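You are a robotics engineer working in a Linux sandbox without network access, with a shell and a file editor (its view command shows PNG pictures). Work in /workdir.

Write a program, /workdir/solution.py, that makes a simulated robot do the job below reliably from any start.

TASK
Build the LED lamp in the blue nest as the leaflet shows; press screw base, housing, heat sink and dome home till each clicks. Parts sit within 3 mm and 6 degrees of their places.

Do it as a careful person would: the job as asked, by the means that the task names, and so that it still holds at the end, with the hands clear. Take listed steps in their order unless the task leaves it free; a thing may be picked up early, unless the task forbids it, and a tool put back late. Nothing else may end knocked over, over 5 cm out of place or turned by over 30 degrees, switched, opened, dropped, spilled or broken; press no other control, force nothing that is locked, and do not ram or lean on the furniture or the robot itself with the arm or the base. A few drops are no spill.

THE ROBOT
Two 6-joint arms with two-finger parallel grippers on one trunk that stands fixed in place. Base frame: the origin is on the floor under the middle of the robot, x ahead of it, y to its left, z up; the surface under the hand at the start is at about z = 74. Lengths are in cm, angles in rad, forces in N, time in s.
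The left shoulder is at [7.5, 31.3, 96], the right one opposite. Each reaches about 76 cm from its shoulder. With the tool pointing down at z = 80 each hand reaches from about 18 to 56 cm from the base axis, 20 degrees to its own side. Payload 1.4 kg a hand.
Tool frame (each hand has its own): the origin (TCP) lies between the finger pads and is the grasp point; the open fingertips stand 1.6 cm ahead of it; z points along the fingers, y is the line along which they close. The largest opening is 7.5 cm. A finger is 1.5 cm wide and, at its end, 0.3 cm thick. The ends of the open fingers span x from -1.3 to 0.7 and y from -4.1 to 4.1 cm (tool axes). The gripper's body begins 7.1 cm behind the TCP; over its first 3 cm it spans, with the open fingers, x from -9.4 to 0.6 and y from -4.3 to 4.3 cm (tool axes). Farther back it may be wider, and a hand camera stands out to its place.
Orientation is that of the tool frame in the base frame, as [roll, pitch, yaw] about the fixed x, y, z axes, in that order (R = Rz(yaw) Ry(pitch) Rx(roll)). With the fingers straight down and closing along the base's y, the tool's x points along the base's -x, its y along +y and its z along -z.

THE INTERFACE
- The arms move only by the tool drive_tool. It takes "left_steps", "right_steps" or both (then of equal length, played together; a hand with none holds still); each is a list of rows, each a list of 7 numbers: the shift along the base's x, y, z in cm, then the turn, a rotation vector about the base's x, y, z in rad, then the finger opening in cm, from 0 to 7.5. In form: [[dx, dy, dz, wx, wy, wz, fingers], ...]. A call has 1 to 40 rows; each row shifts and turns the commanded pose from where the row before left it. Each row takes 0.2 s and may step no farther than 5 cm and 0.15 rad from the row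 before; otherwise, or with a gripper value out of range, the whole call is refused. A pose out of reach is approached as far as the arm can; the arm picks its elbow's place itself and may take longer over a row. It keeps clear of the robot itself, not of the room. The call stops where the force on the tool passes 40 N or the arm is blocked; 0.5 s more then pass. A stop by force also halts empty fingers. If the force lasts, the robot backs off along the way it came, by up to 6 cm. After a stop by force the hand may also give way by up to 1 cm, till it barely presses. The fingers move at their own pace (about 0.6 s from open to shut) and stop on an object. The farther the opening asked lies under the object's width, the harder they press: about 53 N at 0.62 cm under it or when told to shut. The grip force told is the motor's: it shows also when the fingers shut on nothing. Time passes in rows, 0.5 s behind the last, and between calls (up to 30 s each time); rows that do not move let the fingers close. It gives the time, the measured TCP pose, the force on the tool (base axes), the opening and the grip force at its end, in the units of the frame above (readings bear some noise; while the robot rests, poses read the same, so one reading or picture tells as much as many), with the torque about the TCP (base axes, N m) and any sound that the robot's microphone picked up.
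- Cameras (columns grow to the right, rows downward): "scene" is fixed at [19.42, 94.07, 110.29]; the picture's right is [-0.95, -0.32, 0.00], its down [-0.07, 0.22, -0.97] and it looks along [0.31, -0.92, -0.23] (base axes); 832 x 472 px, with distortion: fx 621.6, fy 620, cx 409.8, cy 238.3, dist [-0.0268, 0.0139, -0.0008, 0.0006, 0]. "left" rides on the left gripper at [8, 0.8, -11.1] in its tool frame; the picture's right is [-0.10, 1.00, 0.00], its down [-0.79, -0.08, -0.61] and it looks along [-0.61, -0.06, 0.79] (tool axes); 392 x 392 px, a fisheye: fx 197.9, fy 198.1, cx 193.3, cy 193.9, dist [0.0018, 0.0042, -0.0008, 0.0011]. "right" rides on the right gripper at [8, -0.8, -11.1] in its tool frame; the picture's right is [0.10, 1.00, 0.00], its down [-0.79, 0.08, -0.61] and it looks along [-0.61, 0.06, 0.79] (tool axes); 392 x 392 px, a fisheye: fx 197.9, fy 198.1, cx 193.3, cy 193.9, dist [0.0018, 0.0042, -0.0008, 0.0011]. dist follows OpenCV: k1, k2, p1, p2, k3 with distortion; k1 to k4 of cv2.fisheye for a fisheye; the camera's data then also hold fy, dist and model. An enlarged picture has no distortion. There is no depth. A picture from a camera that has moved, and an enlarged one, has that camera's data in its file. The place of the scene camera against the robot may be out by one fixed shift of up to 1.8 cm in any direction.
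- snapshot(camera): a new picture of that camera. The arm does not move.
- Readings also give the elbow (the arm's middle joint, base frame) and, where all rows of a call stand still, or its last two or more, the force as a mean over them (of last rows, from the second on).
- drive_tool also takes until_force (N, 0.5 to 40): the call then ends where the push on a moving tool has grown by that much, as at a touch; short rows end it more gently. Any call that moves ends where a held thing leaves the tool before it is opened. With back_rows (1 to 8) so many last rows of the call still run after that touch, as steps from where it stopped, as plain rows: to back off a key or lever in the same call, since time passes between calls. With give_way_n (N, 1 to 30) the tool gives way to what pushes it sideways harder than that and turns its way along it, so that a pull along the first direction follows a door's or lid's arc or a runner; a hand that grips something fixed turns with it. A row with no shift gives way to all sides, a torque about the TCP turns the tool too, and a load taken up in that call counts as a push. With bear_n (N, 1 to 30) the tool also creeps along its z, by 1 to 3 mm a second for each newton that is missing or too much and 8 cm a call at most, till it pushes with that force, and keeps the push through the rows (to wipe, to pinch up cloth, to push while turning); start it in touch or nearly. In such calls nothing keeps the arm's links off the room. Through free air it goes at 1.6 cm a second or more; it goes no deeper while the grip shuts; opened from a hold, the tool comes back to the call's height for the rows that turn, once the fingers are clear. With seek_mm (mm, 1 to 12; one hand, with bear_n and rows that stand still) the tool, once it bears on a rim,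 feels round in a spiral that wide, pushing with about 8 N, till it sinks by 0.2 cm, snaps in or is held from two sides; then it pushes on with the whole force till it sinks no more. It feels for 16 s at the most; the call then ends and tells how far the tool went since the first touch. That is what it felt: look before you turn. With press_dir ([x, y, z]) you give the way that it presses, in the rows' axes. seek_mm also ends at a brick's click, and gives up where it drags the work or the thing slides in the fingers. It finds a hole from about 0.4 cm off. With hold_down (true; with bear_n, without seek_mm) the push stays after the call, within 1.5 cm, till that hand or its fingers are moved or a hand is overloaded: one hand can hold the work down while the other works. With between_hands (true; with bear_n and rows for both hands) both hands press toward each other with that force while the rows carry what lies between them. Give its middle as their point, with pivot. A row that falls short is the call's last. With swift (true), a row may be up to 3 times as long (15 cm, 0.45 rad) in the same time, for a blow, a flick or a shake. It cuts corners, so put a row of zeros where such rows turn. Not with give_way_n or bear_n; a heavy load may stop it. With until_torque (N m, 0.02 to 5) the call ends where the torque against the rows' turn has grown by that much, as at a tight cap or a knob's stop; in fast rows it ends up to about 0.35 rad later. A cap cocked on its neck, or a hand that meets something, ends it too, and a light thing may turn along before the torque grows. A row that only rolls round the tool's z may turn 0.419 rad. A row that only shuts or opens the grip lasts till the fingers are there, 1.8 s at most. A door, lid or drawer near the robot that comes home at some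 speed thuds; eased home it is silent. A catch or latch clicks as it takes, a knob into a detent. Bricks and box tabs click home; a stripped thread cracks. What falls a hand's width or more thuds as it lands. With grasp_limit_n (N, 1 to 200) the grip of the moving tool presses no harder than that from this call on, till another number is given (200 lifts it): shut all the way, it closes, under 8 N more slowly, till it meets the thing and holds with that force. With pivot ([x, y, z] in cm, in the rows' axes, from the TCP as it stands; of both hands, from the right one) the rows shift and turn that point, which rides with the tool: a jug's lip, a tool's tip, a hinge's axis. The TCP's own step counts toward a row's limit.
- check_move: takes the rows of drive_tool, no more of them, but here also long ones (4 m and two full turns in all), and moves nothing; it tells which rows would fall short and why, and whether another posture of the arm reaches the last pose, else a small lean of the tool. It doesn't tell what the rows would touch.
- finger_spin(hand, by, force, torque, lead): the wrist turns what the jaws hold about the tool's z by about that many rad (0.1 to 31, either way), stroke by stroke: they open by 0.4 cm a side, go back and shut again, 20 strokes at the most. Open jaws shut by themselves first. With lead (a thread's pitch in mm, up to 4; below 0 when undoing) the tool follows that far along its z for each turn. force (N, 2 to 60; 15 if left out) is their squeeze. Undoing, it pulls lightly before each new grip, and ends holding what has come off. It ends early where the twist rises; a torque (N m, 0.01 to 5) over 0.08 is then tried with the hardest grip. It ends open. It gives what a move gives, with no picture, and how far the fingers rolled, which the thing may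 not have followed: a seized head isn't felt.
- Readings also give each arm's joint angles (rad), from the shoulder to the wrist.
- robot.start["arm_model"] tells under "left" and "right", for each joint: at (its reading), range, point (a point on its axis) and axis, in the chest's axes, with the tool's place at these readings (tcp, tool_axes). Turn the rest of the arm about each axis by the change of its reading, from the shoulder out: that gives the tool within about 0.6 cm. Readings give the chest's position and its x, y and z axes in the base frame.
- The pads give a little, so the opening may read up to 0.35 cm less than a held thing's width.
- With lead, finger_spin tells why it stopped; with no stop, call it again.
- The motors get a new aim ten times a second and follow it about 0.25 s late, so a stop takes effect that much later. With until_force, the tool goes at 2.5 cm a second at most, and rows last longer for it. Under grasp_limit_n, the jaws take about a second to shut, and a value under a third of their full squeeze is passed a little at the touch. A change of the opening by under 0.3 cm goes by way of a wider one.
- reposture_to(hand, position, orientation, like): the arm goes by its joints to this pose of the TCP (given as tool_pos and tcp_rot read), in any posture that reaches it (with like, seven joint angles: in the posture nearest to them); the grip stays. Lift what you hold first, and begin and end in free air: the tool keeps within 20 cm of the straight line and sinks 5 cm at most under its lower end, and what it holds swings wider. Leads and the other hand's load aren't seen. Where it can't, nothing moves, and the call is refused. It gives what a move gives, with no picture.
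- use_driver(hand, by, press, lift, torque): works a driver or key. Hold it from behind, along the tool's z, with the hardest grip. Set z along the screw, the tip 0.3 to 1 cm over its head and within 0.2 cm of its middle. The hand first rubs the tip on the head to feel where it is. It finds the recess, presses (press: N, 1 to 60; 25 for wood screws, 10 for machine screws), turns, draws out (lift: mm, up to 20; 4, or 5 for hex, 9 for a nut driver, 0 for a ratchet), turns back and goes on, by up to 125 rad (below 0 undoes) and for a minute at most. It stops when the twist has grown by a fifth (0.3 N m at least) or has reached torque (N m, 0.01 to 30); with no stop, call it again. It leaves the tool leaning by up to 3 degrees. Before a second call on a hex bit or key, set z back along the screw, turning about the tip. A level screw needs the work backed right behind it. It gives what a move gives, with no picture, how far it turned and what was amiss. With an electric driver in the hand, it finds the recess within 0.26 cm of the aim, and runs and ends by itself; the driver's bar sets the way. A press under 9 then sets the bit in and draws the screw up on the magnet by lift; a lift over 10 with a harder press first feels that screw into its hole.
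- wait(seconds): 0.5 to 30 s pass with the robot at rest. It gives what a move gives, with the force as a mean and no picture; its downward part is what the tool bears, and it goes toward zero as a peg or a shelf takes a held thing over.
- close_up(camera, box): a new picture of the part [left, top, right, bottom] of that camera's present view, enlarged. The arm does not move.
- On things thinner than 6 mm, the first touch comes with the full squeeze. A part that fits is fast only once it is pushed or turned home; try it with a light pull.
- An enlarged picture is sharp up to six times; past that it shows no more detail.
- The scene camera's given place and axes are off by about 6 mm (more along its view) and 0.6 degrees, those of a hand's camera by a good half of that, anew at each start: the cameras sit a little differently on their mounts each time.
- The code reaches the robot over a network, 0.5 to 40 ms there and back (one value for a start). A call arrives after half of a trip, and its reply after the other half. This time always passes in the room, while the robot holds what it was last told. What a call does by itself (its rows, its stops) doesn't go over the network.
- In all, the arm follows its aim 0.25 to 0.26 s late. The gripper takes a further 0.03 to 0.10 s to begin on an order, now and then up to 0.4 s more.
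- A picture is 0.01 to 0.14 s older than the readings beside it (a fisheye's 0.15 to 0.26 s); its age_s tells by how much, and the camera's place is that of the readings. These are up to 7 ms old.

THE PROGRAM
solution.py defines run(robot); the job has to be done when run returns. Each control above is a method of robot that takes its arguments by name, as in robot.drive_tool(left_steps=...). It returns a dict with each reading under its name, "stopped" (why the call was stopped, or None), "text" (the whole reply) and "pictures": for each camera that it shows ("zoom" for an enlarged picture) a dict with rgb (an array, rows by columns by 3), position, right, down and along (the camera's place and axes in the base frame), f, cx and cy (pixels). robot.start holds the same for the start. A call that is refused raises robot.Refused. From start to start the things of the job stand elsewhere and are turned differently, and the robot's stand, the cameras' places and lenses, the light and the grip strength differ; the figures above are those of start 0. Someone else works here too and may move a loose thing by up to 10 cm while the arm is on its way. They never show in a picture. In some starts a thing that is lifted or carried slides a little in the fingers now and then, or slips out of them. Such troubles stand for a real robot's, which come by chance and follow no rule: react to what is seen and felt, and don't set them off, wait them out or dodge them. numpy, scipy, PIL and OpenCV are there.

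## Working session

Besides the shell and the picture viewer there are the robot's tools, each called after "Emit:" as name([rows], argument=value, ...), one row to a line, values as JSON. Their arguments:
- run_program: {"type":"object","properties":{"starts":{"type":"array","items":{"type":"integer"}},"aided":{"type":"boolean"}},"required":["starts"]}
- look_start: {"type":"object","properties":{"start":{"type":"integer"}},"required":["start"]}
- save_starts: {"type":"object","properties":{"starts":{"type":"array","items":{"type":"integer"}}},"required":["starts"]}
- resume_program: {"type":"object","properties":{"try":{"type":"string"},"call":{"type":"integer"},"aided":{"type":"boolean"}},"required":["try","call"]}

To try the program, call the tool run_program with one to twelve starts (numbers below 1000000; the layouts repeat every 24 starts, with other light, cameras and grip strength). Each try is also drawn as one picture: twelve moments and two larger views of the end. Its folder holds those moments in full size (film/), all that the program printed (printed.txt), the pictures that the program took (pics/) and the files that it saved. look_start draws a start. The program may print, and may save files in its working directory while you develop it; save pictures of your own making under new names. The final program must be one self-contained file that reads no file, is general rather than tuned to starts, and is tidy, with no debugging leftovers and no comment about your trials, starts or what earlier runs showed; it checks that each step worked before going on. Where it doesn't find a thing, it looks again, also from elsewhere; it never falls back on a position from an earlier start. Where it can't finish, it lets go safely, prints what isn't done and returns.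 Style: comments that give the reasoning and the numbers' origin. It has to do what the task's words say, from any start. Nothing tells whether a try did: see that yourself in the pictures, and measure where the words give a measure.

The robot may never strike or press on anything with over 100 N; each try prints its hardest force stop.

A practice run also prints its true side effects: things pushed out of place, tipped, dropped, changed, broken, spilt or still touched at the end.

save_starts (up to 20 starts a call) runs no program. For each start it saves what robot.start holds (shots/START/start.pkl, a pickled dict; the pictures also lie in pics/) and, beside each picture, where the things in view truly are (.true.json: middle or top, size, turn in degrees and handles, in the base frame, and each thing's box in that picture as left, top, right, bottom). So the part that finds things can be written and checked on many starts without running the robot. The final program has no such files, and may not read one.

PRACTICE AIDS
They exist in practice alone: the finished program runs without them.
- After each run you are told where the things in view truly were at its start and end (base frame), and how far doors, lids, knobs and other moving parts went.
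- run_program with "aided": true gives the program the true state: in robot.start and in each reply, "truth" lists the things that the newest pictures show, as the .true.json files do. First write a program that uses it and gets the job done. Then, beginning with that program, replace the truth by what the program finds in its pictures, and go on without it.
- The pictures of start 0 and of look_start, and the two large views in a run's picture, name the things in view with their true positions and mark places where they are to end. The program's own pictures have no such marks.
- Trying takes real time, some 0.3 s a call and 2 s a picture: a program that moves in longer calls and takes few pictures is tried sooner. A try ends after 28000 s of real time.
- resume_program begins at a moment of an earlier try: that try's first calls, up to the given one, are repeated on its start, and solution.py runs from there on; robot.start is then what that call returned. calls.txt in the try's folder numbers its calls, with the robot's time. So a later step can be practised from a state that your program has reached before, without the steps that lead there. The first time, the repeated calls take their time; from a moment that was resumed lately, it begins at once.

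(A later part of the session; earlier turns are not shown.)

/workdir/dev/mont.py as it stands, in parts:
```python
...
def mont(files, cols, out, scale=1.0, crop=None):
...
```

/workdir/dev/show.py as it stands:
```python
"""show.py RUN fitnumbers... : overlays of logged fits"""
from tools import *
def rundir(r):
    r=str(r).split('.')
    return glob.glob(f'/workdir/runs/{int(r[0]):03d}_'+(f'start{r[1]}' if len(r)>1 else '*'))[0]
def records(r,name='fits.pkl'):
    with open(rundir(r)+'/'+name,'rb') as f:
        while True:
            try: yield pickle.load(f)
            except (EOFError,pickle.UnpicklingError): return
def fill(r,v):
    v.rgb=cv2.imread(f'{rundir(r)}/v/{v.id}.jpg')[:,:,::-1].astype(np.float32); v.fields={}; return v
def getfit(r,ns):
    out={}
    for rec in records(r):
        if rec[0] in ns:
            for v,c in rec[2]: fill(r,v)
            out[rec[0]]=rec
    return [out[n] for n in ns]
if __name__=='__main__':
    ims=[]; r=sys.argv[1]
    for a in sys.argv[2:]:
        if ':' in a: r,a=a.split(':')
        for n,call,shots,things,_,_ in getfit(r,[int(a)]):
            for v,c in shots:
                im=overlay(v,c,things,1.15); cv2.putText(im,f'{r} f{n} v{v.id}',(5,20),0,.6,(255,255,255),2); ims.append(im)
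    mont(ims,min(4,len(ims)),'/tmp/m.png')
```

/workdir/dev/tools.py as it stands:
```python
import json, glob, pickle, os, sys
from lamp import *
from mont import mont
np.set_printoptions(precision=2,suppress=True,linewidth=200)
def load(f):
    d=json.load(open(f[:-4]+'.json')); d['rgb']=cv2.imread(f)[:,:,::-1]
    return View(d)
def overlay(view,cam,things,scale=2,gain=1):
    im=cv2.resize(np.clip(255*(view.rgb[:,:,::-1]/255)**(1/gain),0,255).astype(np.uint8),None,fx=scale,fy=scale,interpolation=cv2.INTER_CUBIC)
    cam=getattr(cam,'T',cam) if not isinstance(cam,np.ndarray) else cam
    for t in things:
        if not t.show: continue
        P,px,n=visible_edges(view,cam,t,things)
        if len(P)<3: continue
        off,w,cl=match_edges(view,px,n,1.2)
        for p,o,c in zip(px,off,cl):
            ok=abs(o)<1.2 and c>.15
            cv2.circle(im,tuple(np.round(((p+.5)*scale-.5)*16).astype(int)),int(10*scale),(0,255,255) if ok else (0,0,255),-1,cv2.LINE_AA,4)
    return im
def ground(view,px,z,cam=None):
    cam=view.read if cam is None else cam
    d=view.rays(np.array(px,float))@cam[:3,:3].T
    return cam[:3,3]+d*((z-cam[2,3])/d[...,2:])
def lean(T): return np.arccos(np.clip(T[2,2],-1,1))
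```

```bash
cd /workdir/dev && cat > /tmp/a.py <<'E'
from show import *
r='50.178'
ims=[]
for rec in records(r):
    n,call,shots,things=rec[:4]
    T=things[0].T
    if len(things[0].solids)==1 and abs(T[0,3]-66.2)<5 and abs(T[1,3]-16.3)<5 and things[0].solids[0].__class__.__name__=='Lathe':
        p=things[0].solids[0]
        d={k:v for k,v in p.__dict__.items()}
        prof=[v for k,v in d.items() if hasattr(v,'shape')][0]
        print(n,call,T[:3,3].round(1),round(things[0].quality,2),prof.ravel()[:3])
        if abs(prof.ravel()[0]-1.3)<1e-6 and len(ims)<8:
            for v,c in shots:
                im=overlay(fill(r,v),c,things,1.15); cv2.putText(im,f'c{call} f{n} v{v.id}',(5,20),0,.6,(255,0,255),2); ims.append(im)
    if call>130: break
mont(ims,4,'/tmp/m.png')
E
OMP_NUM_THREADS=1 PYTHONPATH=. python3 /tmp/a.py | head -70; cat src/6_job.py
```

```text
# ---------------------------------------------------------------- the job


def grip_on(part, yaw, tilt):
    """The tool's pose in the part's frame: pads on its axis, fingertips at their height."""
    axes = tool_axes(yaw, tilt)
    lowest = min((axes @ (x, 0, 1.55))[2] for x in (-0.5, 0.65))
    return pose(np.r_[-(axes @ PAD)[:2], part.tips - lowest], axes)


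class Step:
    """One step of the leaflet: a part is fetched and seated."""

    def __init__(self, bench, part):
        self.bench, self.where, self.part = bench, bench.where, part
        self.arm = self.watcher = None
        self.grip = None  # the tool's planned pose in the part's frame
        self.end = 0.0  # the part's planned turn on its seat
        self.held = None  # the part's pose in the hand
        self.taken_at = None  # the tool's pose, as read, and the part's when it left the table
        self.at_lamp = False

    def run(self):
        """Work until the part sits; each round goes on from where the last one left it."""
        self.bench.in_work, troubled = self.part, False
        for _ in range(10):
            with reported():
                if troubled:
                    self.draw_back()
                troubled = True
                if self.held is None and self.at_lamp:
                    if self.sits_right():
                        self.bench.done.append(self.part)
                        return
                    self.take()
                else:
                    if self.held is None:
                        self.pick(keyed=self.part.keyed or self.part is SLEEVE)
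                    self.carry()
                self.insert()
                self.release()
                troubled = False
        self.let_go()
        raise Trouble(f"the {self.part.name} could not be seated")

    def set_aside(self):
        """Move the part to the nearest bare spot where the growing lamp will not be in the way."""
        with reported():
            self.pick(keyed=False)
            self.arm.go(raised(self.arm.tool, 8))
            view, back = self.arm.snapshot(), inverse(self.arm.camera)
            here, nest = self.where[self.part][:3, 3], self.where[NEST][:3, 3]
            for shift in np.vstack([ring(far, 0, 24) for far in range(3, 20)]):
                patch = here + shift + np.vstack([ring(r, 0) for r in (1, 2.5, self.part.radius + 3)])
                pixels = view.pixels(apply(back, patch))
                if (shift[0] < 2 and np.linalg.norm(here + shift - nest) > 10
                        and view.holds(pixels).all() and is_green(view.colours(pixels)).all()):
                    self.put_down(shift)
                    return
        self.let_go()

    # ------------------------------------------------------------ picking

    def plan(self, keyed):
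        """Choose the easiest arm and grip that take the part and bring it home."""
        bench, part = self.bench, self.part
        here, seat = upright(self.where[part]), upright(bench.seat_of(part))
        options = []
        for arm in bench.arms:
            take, put = arm.bearing(here[:3, 3]), arm.bearing(seat[:3, 3])
            # The farther an arm is stretched, the coarser it moves; that counts most at the lamp.
            stretch = (arm.stretch(here[:3, 3]) + 1.5 * arm.stretch(seat[:3, 3])) / 20
            if part.keyed:
                yaws = np.arange(0, 2, 1 / len(part.widths)) * np.pi
            else:
                yaws = take - heading(here) + np.radians(range(-120, 121, 10))
            for yaw in yaws:
                for end in [0, np.pi] if keyed else [put - heading(seat) - yaw]:
                    twists = wrapped(np.array([heading(here) + yaw - take, heading(seat) + end + yaw - put]))
                    # Tipped by about 0.5 rad, the hand reaches far and its camera sees into the seat.
                    for tilt in np.radians([10, 20, 27, 33, 39, 45]):
                        cost = twists ** 2 @ (1, 1.5) + 12 * (tilt - 0.5) ** 2 + stretch
                        options.append((cost, arm, grip_on(part, yaw, tilt), end))
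        options.sort(key=lambda option: option[0])
        hand = hand_points(max(part.widths) + 1.8)
        # Ever smaller demands: room round the hand, rad to spare in the joints, share out of sight.
        for room, spare, hidden in ((1.2, 0.12, 0.2), (0.6, 0.06, 0.2), (0.3, 0.03, 0.35), (0.0, 0.0, 0.6)):
            for _, arm, grip, end in options:
                take, put = here @ grip, seat @ spun(end) @ grip
                if (bench.room(apply(take, hand), part) > room
                        and all(bench.hidden(part, (raised(take, h) @ arm.mount)[:3, 3], room) < hidden
                                for h in (0, 4))
                        and all(arm.reaches(T, spare)
                                for T in (raised(put, part.entry + 3), raised(take, 7), take, put))):
                    self.arm, self.watcher, self.grip, self.end = arm, bench.other(arm), grip, end
                    return
        del self.where[part]
        raise Trouble(f"there is no way to reach the {part.name}")

    def sight(self, reach):
        """See where the part stands on the table, from close by. Gives the picture."""
        part, camera, T = self.part, self.arm.camera, self.where[self.part]
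        view = self.arm.close_up(apply(T, part.bounds(reach)))
        others = self.bench.hands() + self.bench.scenery(part)
        if reach > 1:  # after a long move, the hand's height is as uncertain as its place
            # Seen from its edge, the driver board is like any straight line: its holder shows where it is.
            kind, place = (HOLDER, ON_HOLDER[BOARD]) if part is BOARD else (part, np.eye(4))
            guesses = along_sight(T @ inverse(place), camera, reach, 0.6)
            found, T = recognise(kind, view, camera, guesses, others, reach)
            T, reach = T @ place, 0.5
        else:
            found = 1.0
        guesses = [T]
        if part is BOARD:  # the camera's lean of some degrees would mix up its many upright edges
            guesses = [upright(T) @ pose(axes=turn((lean, 0, 0))) for lean in np.linspace(-0.09, 0.09, 5)]
            others.append(Node(T @ inverse(ON_HOLDER[BOARD]), HOLDER.solids, show=False))
        score, self.where[part] = max(
            (recognise(part, view, camera, [guess], others, reach, T[2, 3]) for guess in guesses),
            key=lambda result: result[0])
        if min(found, score) < 0.45:
            del self.where[part]
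            raise Trouble(f"the {part.name} is not where it was seen")
        return view

    def follow(self, reach):
        """Sight the part where it stands still: what seems its shift is the arm's error."""
        if self.at_lamp:
            self.measure(reach)
            return
        before = self.where[self.part]
        self.sight(reach)
        self.arm.drift[:3] -= (self.where[self.part] - before)[:3, 3]
        self.where[self.part] = pose(before[:3, 3], self.where[self.part][:3, :3])

    def hover(self, over):
        """Bring the open hand to this pose, or as far above it as is safe, and sight the part."""
        bench = self.bench
        while bench.room(apply(over, hand_points(7.5))) < 2.2:  # the arm may be out by 2 cm
            over = raised(over, 0.3)
        bench.park(self.watcher)
        self.arm.open_wide()
        bench.travel(self.arm, over)
        if np.linalg.norm((over - self.where[NEST])[:2, 3]) < 11 and bench.sight_nest(self.arm, 3.0):
            self.sight(3.0)
        else:
            self.follow(3.0)

    def read_ribs(self):
        """Turn the sleeve's frame to its slot. Seen along the slot, the ribs hardly show."""
        self.plan(keyed=False)
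        arm, evidence = self.arm, np.zeros(len(RIB_TURNS))
        for twist in (0, 0.7, -0.7, 0.35, -0.35, 1.1, -1.1):
            over = raised(upright(self.where[SLEEVE]) @ spun(twist) @ self.grip, 6.2)
            hidden = self.bench.hidden(SLEEVE, (over @ arm.mount)[:3, 3], 0.5)
            if twist and (hidden > 0.35 or not arm.reaches(over)):
                continue
            self.hover(over)
            view = self.sight(0.5)
            others = self.bench.hands() + self.bench.scenery(SLEEVE)
            evidence += rib_evidence(view, arm.camera, self.where[SLEEVE], others)
            best = RIB_TURNS[evidence.argmax()]
            rivals = evidence[np.abs(wrapped(RIB_TURNS - best, np.pi)) > 0.25]
            if evidence.max() > 1.5 * rivals.max() + 0.08:
                break
        self.where[SLEEVE] = self.where[SLEEVE] @ spun(wrapped(best, np.pi))

    def grip_error(self):
        """How far the tool is beside and above its planned grip."""
        error = difference(self.arm.tool, upright(self.where[self.part]) @ self.grip)
        return np.linalg.norm(error[:2]), error[2]

    def reach_round(self):
        """Steer the open fingers down round the part, with a look after each step."""
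        steering = Steering(self.arm)
        clear = self.part.clear + 0.4
        aside, above = self.grip_error()
        for attempt in range(22):
            if above > clear + 0.6:
                height = max(clear, above - 2.0 * (attempt == 0 or aside < 0.6))
            elif aside < 0.35:  # half of the gap beside each finger
                height = 0.0 if above < 0.7 else 0.35
            else:
                height = np.clip(above, 0, clear)
            steering.toward(raised(upright(self.where[self.part]) @ self.grip, height), 0.8)
            self.follow(0.8)
            aside, above = self.grip_error()
            if aside < 0.1 + 0.01 * attempt and abs(above) < 0.1 + 0.005 * attempt:
                return
        raise Trouble(f"the fingers do not come to the {self.part.name}")

    def holds(self):
        # The pads give, so the opening reads up to 0.35 cm under the width.
        return -0.45 < self.arm.opening - self.part.width(self.grip) < 0.25

    def take(self):
        """Shut the fingers on the part, again if they sit badly."""
        arm, part, width = self.arm, self.part, self.part.width(self.grip)
        for attempt in range(3):
            # Fingers that are already beside the part must not close in on it from one side.
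            lopsided = abs((inverse(arm.tool) @ self.where[part])[1, 3]) * (self.grip_error()[1] < part.clear)
            arm.set_fingers(width + (1.2 if part is DIODES else 1.6) + 2 * lopsided)
            self.reach_round()
            arm.set_fingers(max(width - 0.7, 0), rows=6, grasp_limit_n=part.squeeze)
            arm.set_fingers(0, rows=1)
            self.follow(0.8)
            aside, above = self.grip_error()
            # Fingertips 0.25 cm too low would land on the lamp before the part is home.
            if self.holds() and aside < 0.4 and -0.2 - 0.04 * attempt < above < 0.25 + 0.08 * attempt:
                self.held = inverse(arm.tool) @ self.where[part]
                return
        raise Trouble(f"the fingers get no good hold of the {part.name}")

    def pick(self, keyed):
        part = self.part
        if part not in self.where:
            self.bench.survey([part])
        if part not in self.where:
            raise Trouble(f"the {part.name} is nowhere to be seen")
        if keyed and part is SLEEVE:
            self.read_ribs()
        for _ in range(2):
            planned = self.where[part]
            self.plan(keyed)
            self.hover(raised(upright(planned) @ self.grip, part.clear + 1.2))
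            if np.linalg.norm((self.where[part] - planned)[:2, 3]) < 0.6:
                break
        self.take()
        self.taken_at = self.arm.read, self.where[part]
        self.arm.go(raised(self.arm.tool, 2.5), 0.5)
        self.check_grip()

    def check_grip(self):
        if self.held is not None and not self.holds():
            self.held = None
            if self.at_lamp:  # then it has most likely dropped onto its seat
                self.where[self.part] = raised(self.where[self.part], -self.offset()[2, 3])
            else:
                del self.where[self.part]
            raise Trouble(f"the {self.part.name} has slipped out of the fingers")

    # ------------------------------------------------------------ seeing the part at the lamp

    def post_watcher(self, tool):
        """Put the free hand where its camera sees the lamp square to the working hand's view."""
        bench, watcher = self.bench, self.watcher
        height = max(bench.lamp_top() + 3, TABLE + 11)
        for angle in np.radians([85, 70, 100, 55]):
            yaw = facing(tool) - watcher.sign * angle
            place = self.where[NEST][:2, 3] - 14.5 * np.array([np.cos(yaw), np.sin(yaw)])
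            T = pose((*place, height), tool_axes(yaw, 0.55))
            if watcher.reaches(T) and bench.room(apply(T, hand_points(7.5))) > 1.5:
                break
        watcher.open_wide()
        watcher.drift = watcher.drift_at_nest.copy()
        bench.travel(watcher, T)
        bench.take_bearings(watcher)

    def track(self):
        """Let a held part go with the hand; gives its pose."""
        if self.held is not None:
            self.where[self.part] = self.arm.tool @ self.held
        return self.where[self.part]

    def sunk(self):
        """Whether the part is the driver board, so deep in the sleeve that only its tab shows."""
        return self.part is BOARD and self.at_lamp and self.offset()[2, 3] < 0.8

    def covered(self):
        """Whether the fingers hide even that tab."""
        return self.sunk() and self.grip_error()[1] < 0.6

    def search_both(self, views, lamp, reach):
        """Find the lamp and then the part in both close-ups, roughly. Gives the part's pose."""
        part, whole = self.part, joined(list(lamp.values()))
        for arm, view in zip((self.arm, self.watcher), views):
            others = [Node(self.track(), part.solids), *self.bench.hands()]
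            guesses = along_sight(whole.T, arm.camera, 0.7 * reach, 0.3)
            found = search(view, arm.camera, whole.solids, guesses, others, reach, 0.06)[0]
            arm.camera_is_at(whole.T @ inverse(found) @ arm.camera)
        T, others = self.track(), [whole, *self.bench.hands()]
        if self.sunk():  # a free search would find its few edges anywhere
            return T if self.covered() else self.find_tab(views)
        # The hand's own camera gives a line of sight; the other tells where on it the part is,
        # and in a wide search also how it has swung between the pads.
        for swings in ((0, -0.1, 0.1, -0.2, 0.2), (0,))[reach <= 1:]:
            T = search(views[0], self.arm.camera, part.solids, [T], others, reach, 0.06)[0]
            middle = pose(part.height / 2 * UP)
            guesses = [moved(guess, np.r_[0, 0, 0, swing * self.arm.tool[:3, 1]]) @ inverse(middle)
                       for swing in swings for guess in along_sight(T @ middle, self.arm.camera, 1.0, 0.125)]
< truncated lines 290-291 >
...    return T

    def find_tab(self, views):
        """The driver board tips from side to side in its slot, farther than a fit follows. Try each lean."""
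        others = self.bench.hands() + self.bench.scenery(BOARD)

        def score(T):
            return sum(edge_score(view, arm.camera, Node(T, BOARD.solids), others)
                       for view, arm in zip(views, (self.arm, self.watcher)))

        seat = self.bench.seat_of(BOARD)
        T = seat @ spun(heading(inverse(seat) @ self.where[BOARD]))
        for axis in np.eye(3)[[0, 1, 0]]:  # in steps of 0.5 mm at its top
            T = max((T @ pose(axes=turn(0.008 * k * axis)) for k in sorted(range(-6, 7), key=abs)), key=score)
        return max(self.where[BOARD], T, key=score)

    def match(self, reach, least):
        """Fit lamp, part and cameras to a close-up from each hand. The fit is taken only if each
        picture bears out at least this share of the lamp's edges, and of the part's."""
        bench, part, arms = self.bench, self.part, (self.arm, self.watcher)
        points = np.vstack([apply(self.track(), part.bounds(0.4 + reach)),
                            apply(self.where[NEST], ring(2.9 + reach, NEST.height))])
        views = [arm.close_up(points) for arm in arms]
        lamp = bench.lamp(0.08 if reach else 0.02)
        guess = self.search_both(views, lamp, reach) if reach else self.where[part]
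        thing = Node(guess, part.solids, 0.3, np.array([1, 1, part.keyed]) * 0.05, show=not self.covered())
        spreads = [(0.3, 0.012)] * 2 if reach else [(0.15, 0.005), (0.03, 0.0)]
        cameras = [Node(arm.camera, (), *spread) for arm, spread in zip(arms, spreads)]
        fit(list(zip(views, cameras)), [thing, *lamp.values(), *bench.hands()], 0.2 if reach else 0.15)
        matched, seen = np.vstack([thing.tally, cameras[0].tally + cameras[1].tally - thing.tally]).T
        if np.min((matched + 8) / (seen + 8)) < least:  # a handful of points tells nothing
            return False
        for arm, camera in zip(arms, cameras[:2 if reach else 1]):
            arm.camera_is_at(camera.T)
        bench.note_lamp(lamp)
        if seen[:2].sum() < 40:
            self.track()
        else:
            self.where[part] = thing.T
            if self.held is not None:
                self.held = inverse(self.arm.tool) @ thing.T
        if part is DIODES and self.offset()[2, 3] > part.entry + 0.4:
            self.where[BOARD] = self.find_tab(views)
        return True

    def measure(self, reach=0.0):
        """See the part and the lamp, searching more widely if they are not where expected."""
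        # A true fit bears out 0.6 to 0.95 of the edges, one that is 2 mm out under 0.4.
        for reach, least in ((reach, 0.62), (1.0, 0.55), (1.5, 0.5), (0.5, 0.42)):
            if reach > 1:
                for arm in self.bench.arms:
                    self.bench.sight_nest(arm, 3.0)
            if self.match(reach, least):
                return
        raise Trouble(f"the {self.part.name} is not to be made out at the lamp")

    # ------------------------------------------------------------ placing

    def offset(self):
        """The part's pose on its seat, without such turns about its axis as do not matter."""
        part = self.part
        T = inverse(self.bench.seat_of(part)) @ self.where[part]
        spare = heading(T) - (wrapped(heading(T), np.pi) if part.keyed or part is SLEEVE else 0)
        return T @ spun(-spare)

    def way_in(self):
        """Where over its seat the part should be: off the axis while it has a loose thing to enter."""
        part = self.part
        if self.offset()[2, 3] < part.entry - 0.5:
            return np.zeros(2)
        return apply(inverse(self.bench.seat_of(part)) @ self.where[part.on], part.on.height * UP)[:2]

    def tool_for(self, height):
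        """The tool's pose that puts the held part square over its seat, at this height."""
        bench, seat = self.bench, self.bench.seat_of(self.part)
        goal = seat @ pose((*self.way_in(), height)) @ inverse(seat @ self.offset()) @ self.arm.tool
        if bench.done and height < self.part.entry:
            # A hand that followed the lamp as it pushed it would tip it: lead it back instead.
            tip = difference(bench.seat_of(BASE), self.where[BASE])[3:]
            tip *= max(1 - 0.01 / (np.linalg.norm(tip) + 1e-9), 0)
            goal = moved(self.where[BASE], np.r_[0, 0, 0, tip]) @ inverse(self.where[BASE]) @ goal
        return goal

    def carry(self):
        """Bring the part over the lamp and the other hand's camera beside it."""
        bench, arm = self.bench, self.arm
        seat = upright(bench.seat_of(self.part)) @ spun(self.end)
        over = raised(seat, bench.lamp_top() + 2.0 - seat[2, 3]) @ inverse(self.held)
        arm.drift = arm.drift_at_nest.copy()
        bench.travel(arm, over, hanging=np.linalg.norm(self.held[:3, 3]))
        self.check_grip()
        self.track()
        self.post_watcher(over)
        bench.take_bearings(arm)
        self.measure(0.8)
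        self.at_lamp = True

    def insert(self):
        """Lower the part, with a look after each step, until it is home or sticks."""
        arm, part, caught = self.arm, self.part, self.bench.caught
        steering, snags, leeway, in_doubt = Steering(arm), 0, 0.08, False
        for attempt in range(60):
            offset = self.offset()
            aside, height = np.linalg.norm(offset[:2, 3] - self.way_in()), offset[2, 3]
            gap, pushed = height - part.entry, -arm.lead[2]
            # Once the base is loose under the housing, the next click may be its own.
            in_doubt |= part is HOUSING and not caught
            if part.clicks:
                if pushed > 2.2 and height < 0.045:
                    caught.add(part)  # unheard, it has passed the catch's nose, which stands 0.1 cm higher
                if part in caught and (pushed > 1.7 or not in_doubt):
                    return
            elif height < 0.15:
                # No wall centres the diode board: it stays where the hand leaves it.
                if part is not DIODES or aside < leeway:
                    return
                leeway += 0.02
            # The catches take 2 to 4 N; from about 11 N on the lamp tips in the nest.
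            if pushed > (2.2 if part.clicks and height < 0.3 else 1.2) or (gap < 0 and aside > 0.45):
                snags += 1
                if snags > 1 and gap < -0.3:  # it will stay there for a new grip
                    return
                arm.relax(lift=0.6)
                steering = Steering(arm)
            else:
                if gap < -0.2:
                    goal = max(height - 0.6, -0.25 if part.clicks else 0.03)
                elif gap < 0.45 and aside < (0.11 if gap > 0.1 else 0.15):  # the chamfers take 0.15 cm
                    goal = height - 0.3
                else:
                    goal = min(height, part.entry + max(0.25, 2 * aside, 0.35 * gap, gap - 1.5))
                steering.toward(self.tool_for(goal), pace=0.25)
            self.check_grip()
            if attempt == 0:  # the first step turns the wrist through its play
                self.track()
                self.bench.sight_nest(arm, 1.5)
            self.measure()
        raise Trouble(f"the {part.name} does not go in")

    def release(self):
        arm, part, width = self.arm, self.part, self.part.width(self.grip)
        arm.relax()
        self.held = None
        if arm.opening < width + 0.8:
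            if part is BOARD:  # opened wider in the sleeve's mouth, the fingertips would take it along
                arm.set_fingers(0.65, rows=1)
                arm.go(raised(arm.tool, 0.8), 0.4)
            arm.set_fingers(width + 1.5, rows=3)
        arm.go(raised(arm.tool, part.clear + 1.7), 0.8)

    def sits_right(self):
        """Whether the released part is in its place. If it is not on the lamp at all, it is forgotten."""
        bench, part = self.bench, self.part
        self.arm.open_wide()
        bench.sight_nest(self.arm, 1.5)
        try:
            self.measure(0.4)
        except Trouble:
            if part not in bench.caught:
                self.at_lamp = False
                del self.where[part]
                raise
        if part.clicks:  # its catch holds it exactly in place
            if part in bench.caught:
                self.where[part] = bench.seat_of(part)
            return part in bench.caught
        error = difference(self.offset(), np.eye(4))
        # A little inside the task's 3 mm and 6 degrees, for what the cameras may be out.
        return np.linalg.norm(error[:3]) < 0.25 and np.linalg.norm(error[3:]) < np.radians(5)

    def draw_back(self):
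        """Get clear after a trouble. A held part stays in the hand unless it is well into the lamp."""
        for arm in self.bench.arms:
            arm.relax()
        if self.arm is None:
            return
        with reported():
            self.check_grip()
        if self.held is None or self.at_lamp and self.offset()[2, 3] < self.part.entry - 0.3:
            self.release()

    def put_down(self, shift):
        """Stand the part on the table, this far from where it was taken."""
        arm, (read, stood) = self.arm, self.taken_at
        self.bench.park(self.watcher)
        over = pose(shift + 1.5 * UP) @ moved(read, arm.drift)
        self.bench.travel(arm, over, hanging=np.linalg.norm(self.held[:3, 3]))
        for _ in range(12):
            if arm.lead[2] > -0.8:  # about 2 N more than friction
                arm.step(np.r_[-0.3 * UP, 0, 0, 0])
        self.where[self.part] = pose(shift) @ stood
        self.release()

    def let_go(self):
        self.draw_back()
        if self.held is not None:
            self.put_down(np.zeros(3))


class Pinch:
    """Clicks the base home under the lamp. Its catch answers only to a push on the base itself,
    so two shut hands pinch it between nest and housing and bear down."""

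    # Over the nest's foot. Under 3.65 the fingertips meet the nest; over 4.2 they lift the housing.
    LEVEL = 4.0

    def __init__(self, bench):
        self.bench, self.arms, self.nest = bench, bench.arms, bench.where[NEST][:3, 3]
        # A nearly straight arm moves in jerks; it bends more if its hand comes a little from the front.
        self.yaw = 0.0
        while self.yaw < 0.3 and not all(arm.reaches(self.fingertips_at(arm, 1.5, self.LEVEL), 0.27)
                                         for arm in self.arms):
            self.yaw += 0.04

    def run(self):
        self.bench.in_work = BASE
        for arm in self.arms:
            self.bench.park(arm)
        try:
            for arm in self.arms:
                self.approach(arm)
            self.bear_down()
        finally:
            self.withdraw()

    def fingertips_at(self, arm, radius, level):
        lean = turn((-0.85 * arm.sign, 0, 0))  # clear of the housing's flare
        axes = turn(self.yaw * arm.sign * UP) @ lean @ tool_axes(0, 0)
        return pose(self.nest + (0, arm.sign * radius, level) - axes @ TIP, axes)

    def sight(self, arm):
        """Where a hand's fingertips truly are, from the nest's foot."""
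        if not self.bench.sight_nest(arm, 1.0):
            self.bench.take_bearings(arm)
        return apply(arm.tool, TIP) - self.nest

    def approach(self, arm):
        self.bench.travel(arm, self.fingertips_at(arm, 9, 12))
        self.bench.take_bearings(arm)
        if not self.bench.lamp_stands(arm):
            raise Trouble("the lamp does not stand in the nest")
        arm.set_fingers(0)
        arm.go(self.fingertips_at(arm, 5, 6.5))
        steering = Steering(arm)
        for radius in (3.5, 2.6, 2.1, 1.85, *[1.7] * 8):  # they touch at 1.5
            self.sight(arm)
            goal = self.fingertips_at(arm, radius, self.LEVEL + 0.5 * (radius - 1.7))
            if radius == 1.7 and np.abs(difference(goal, arm.tool)).max() < 0.12:
                return
            steering.toward(goal)

    def bear_down(self):
        for _ in range(24):
            if BASE in self.bench.caught or min(arm.lead[2] for arm in self.arms) < -1.8:
                return
            tips = np.array([self.sight(arm) for arm in self.arms])
            if tips[:, 2].max() < 3.65:
                return
            # A tip creeps toward its command, so a command above it counts as height.
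            creep = [max(arm.lead[2] + 0.1, 0) for arm in self.arms]
            higher = tips[:, 2] + creep - min(tips[:, 2].min(), self.LEVEL - 0.1)
            slack = [-arm.sign * arm.lead[1] < 0.9 for arm in self.arms]  # under 3 N, they slide
            for arm, tip, high, loose in zip(self.arms, tips, higher, slack):
                # A pinch at unequal heights would tip the lamp, one off its middle would turn it.
                inward = 0.2 * (loose and higher.max() < 0.2)
                down = min(high, 0.25) * (high > 0.08) if any(slack) or higher.max() > 0.2 else 0.25
                arm.step(np.array([-0.5 * tip[0], -inward * arm.sign, -down, 0, 0, 0]))

    def withdraw(self):
        """Fingers under the housing must go out sideways before they may rise."""
        under = [arm for arm in self.arms if arm.tool[2, 3] < TABLE + 10]
        if len(under) == 2:  # both at once, as a push from one side undoes the catch
            left, right = ([np.r_[((0, 1.2 * arm.sign, 0, 0, 0, 0) - arm.lead) / 8, 0]] * 8 for arm in under)
            under[0].drive(left, **under[1].order(right))
        for arm in under:
            arm.go(self.fingertips_at(arm, 4, 5), 0.5)
            arm.go(self.fingertips_at(arm, 9, 12))
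            arm.open_wide()


def build(bench):
    for arm in bench.arms:
        bench.calibrate_mount(arm)
    bench.survey(PARTS)
    Step(bench, BASE).run()
    for part in (SLEEVE, SINK, DOME):
        # Within 2.5 cm behind the housing, a part would be out of the fingers' reach.
        away = (bench.where[part] - bench.where[NEST])[:2, 3] if part in bench.where else np.zeros(2)
        if away[0] > 0 and np.linalg.norm(away) < HOUSING.radius + 2.5 + part.radius:
            Step(bench, part).set_aside()
    for part in PARTS[1:]:
        Step(bench, part).run()
    for _ in range(5):
        if BASE not in bench.caught:
            with reported():
                Pinch(bench).run()


def run(robot):
    bench = Bench(robot)
    with reported():
        build(bench)
    for arm in bench.arms:
        with reported():
            bench.park(arm)
    undone = [part.name for part in PARTS if part not in (bench.caught if part.clicks else bench.done)]
    print("Not home: " + ", ".join(undone) + "." if undone else "The lamp is built; all four catches hold.")Traceback (most recent call last):
  File "/tmp/a.py", line 1, in <module>
    from show import *
  File "/workdir/dev/show.py", line 2, in <module>
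    from tools import *
  File "/workdir/dev/tools.py", line 2, in <module>
    from lamp import *
  File "/workdir/dev/lamp.py", line 14, in <module>
    import cv2
ModuleNotFoundError: No module named 'cv2'
```

View /tmp/m.png

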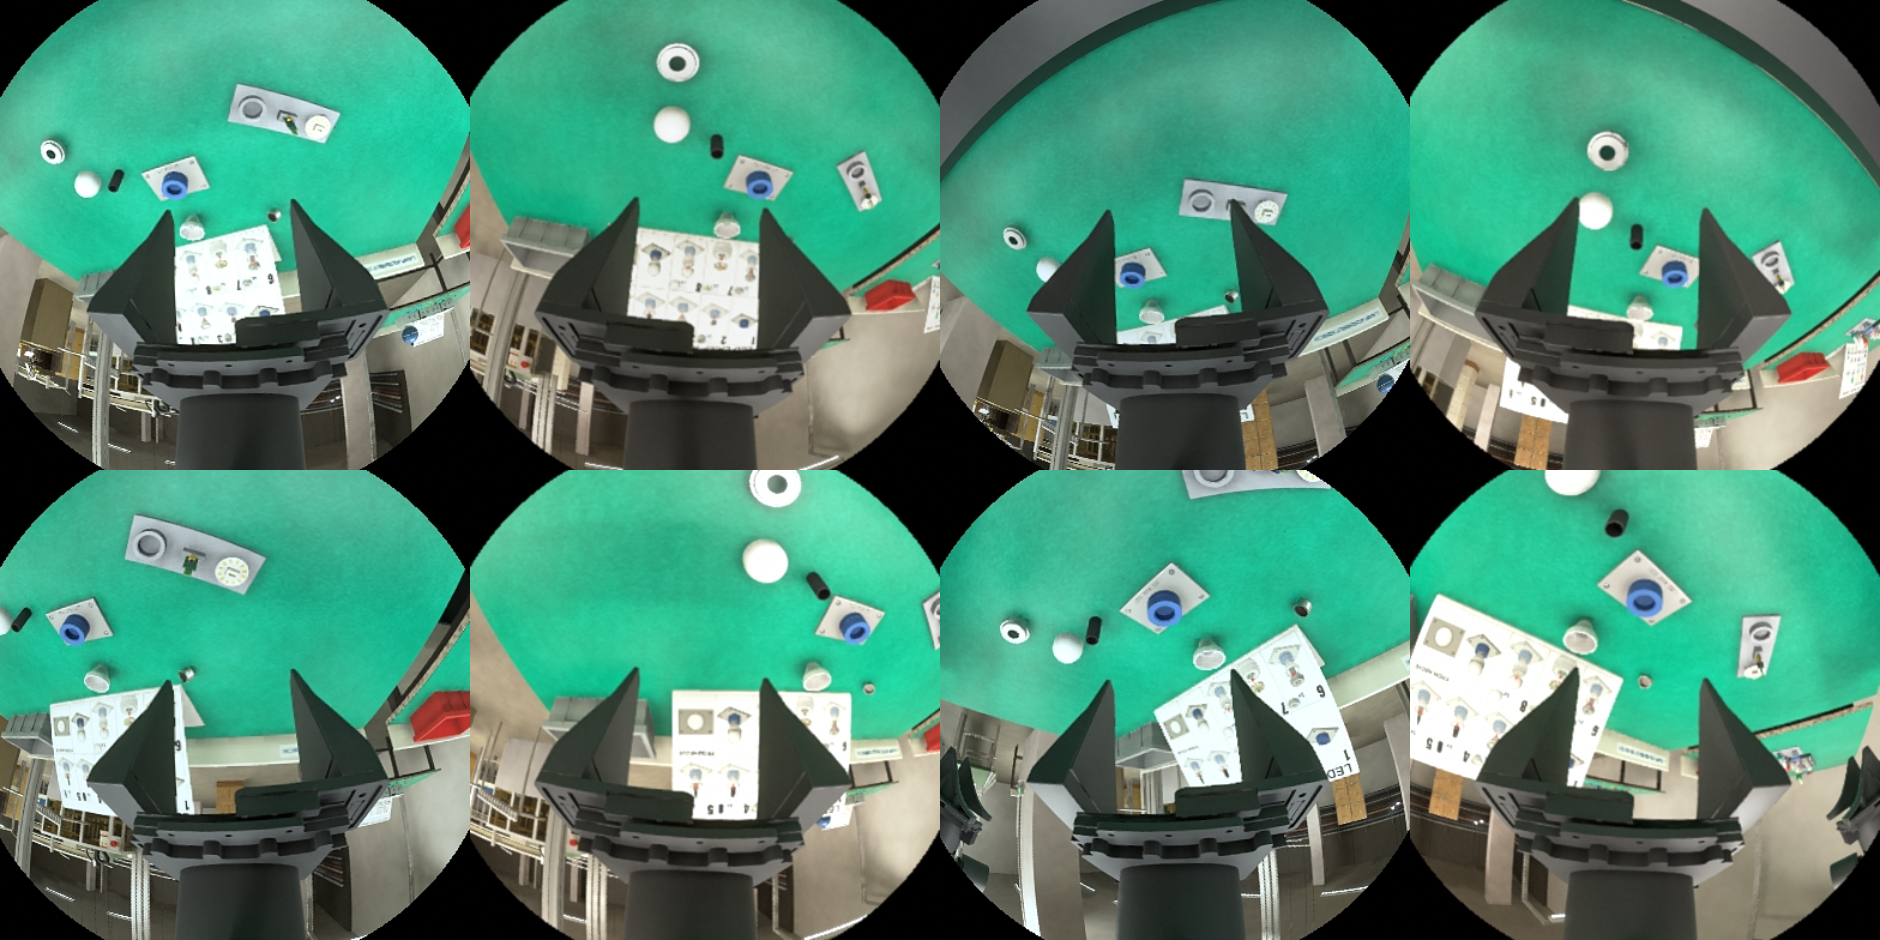

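```bash
cd /workdir/dev && cp /tmp/a.py t_a.py && OMP_NUM_THREADS=1 python3 t_a.py | head -70
```

```text
78 32 [63.4 15.4 74. ] 0.36 [1.3 0.7 0. ]
79 32 [63.  13.9 74. ] 0.18 [0.   0.07 0.  ]
80 32 [63.9 15.2 73.9] 0.36 [0.9 0.  0. ]
81 32 [65.9 14.3 74. ] 0.27 [1.1 0.2 1. ]
83 32 [65.8 16.4 74. ] 0.34 [0. 0. 0.]
112 53 [63.5 16.2 74. ] 0.4 [1.3 0.7 0. ]
113 53 [63.2 14.9 73.9] 0.21 [0.   0.07 0.  ]
114 53 [66.4 13.8 73.8] 0.31 [0.9 0.  0. ]
115 53 [65.7 14.6 74. ] 0.21 [1.1 0.2 1. ]
117 53 [65.4 14.1 74. ] 0.2 [0. 0. 0.]
125 59 [66.3 14.8 74. ] 0.44 [1.3 0.7 0. ]
127 59 [64.4 12.5 74. ] 0.37 [0.9 0.  0. ]
128 59 [67.7 14.8 74. ] 0.22 [1.1 0.2 1. ]
130 59 [65.7 16.6 74. ] 0.19 [0. 0. 0.]
138 65 [65.9 15.1 74. ] 0.46 [1.3 0.7 0. ]
139 65 [67.1 15.2 73.5] 0.25 [0.   0.07 0.  ]
140 65 [64.  14.9 74. ] 0.31 [0.9 0.  0. ]
141 65 [65.8 14.3 74. ] 0.21 [1.1 0.2 1. ]
143 65 [66.2 16.5 73.9] 0.17 [0. 0. 0.]
151 71 [66.3 14.9 73.9] 0.39 [1.3 0.7 0. ]
152 71 [64.8 11.7 73.9] 0.15 [0.   0.07 0.  ]
153 71 [64.2 12.9 74.1] 0.48 [0.9 0.  0. ]
154 71 [67.4 14.6 74.1] 0.2 [1.1 0.2 1. ]
156 71 [66.  16.8 74. ] 0.15 [0. 0. 0.]
183 85 [63.6 15.6 73.8] 0.32 [1.3 0.7 0. ]
184 85 [63.  14.1 74. ] 0.2 [0.   0.07 0.  ]
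185 85 [63.9 15.3 74. ] 0.41 [0.9 0.  0. ]
186 85 [66.2 16.2 74. ] 0.22 [1.1 0.2 1. ]
188 85 [65.9 16.5 74.1] 0.33 [0. 0. 0.]
217 106 [65.1 15.6 74.2] 0.49 [1.3 0.7 0. ]
218 106 [62.9 14.9 74. ] 0.17 [0.   0.07 0.  ]
219 106 [66.4 13.6 73.8] 0.28 [0.9 0.  0. ]
220 106 [66.  14.4 73.9] 0.24 [1.1 0.2 1. ]
222 106 [65.5 14.2 74. ] 0.25 [0. 0. 0.]
230 112 [66.5 15.1 73.9] 0.46 [1.3 0.7 0. ]
232 112 [64.5 12.6 74. ] 0.41 [0.9 0.  0. ]
233 112 [67.7 14.9 74. ] 0.24 [1.1 0.2 1. ]
235 112 [67.3 14.1 74. ] 0.22 [0. 0. 0.]
243 118 [66.1 15.1 73.9] 0.42 [1.3 0.7 0. ]
244 118 [67.2 15.2 73.4] 0.24 [0.   0.07 0.  ]
245 118 [64.  14.9 74. ] 0.27 [0.9 0.  0. ]
246 118 [65.9 14.3 74. ] 0.18 [1.1 0.2 1. ]
248 118 [66.2 16.5 74. ] 0.17 [0. 0. 0.]
256 124 [66.3 15.  73.9] 0.44 [1.3 0.7 0. ]
257 124 [64.8 11.8 73.8] 0.16 [0.   0.07 0.  ]
258 124 [64.4 13.1 74. ] 0.33 [0.9 0.  0. ]
259 124 [67.5 14.6 74. ] 0.22 [1.1 0.2 1. ]
261 124 [67.4 18.1 73.9] 0.18 [0. 0. 0.]
```

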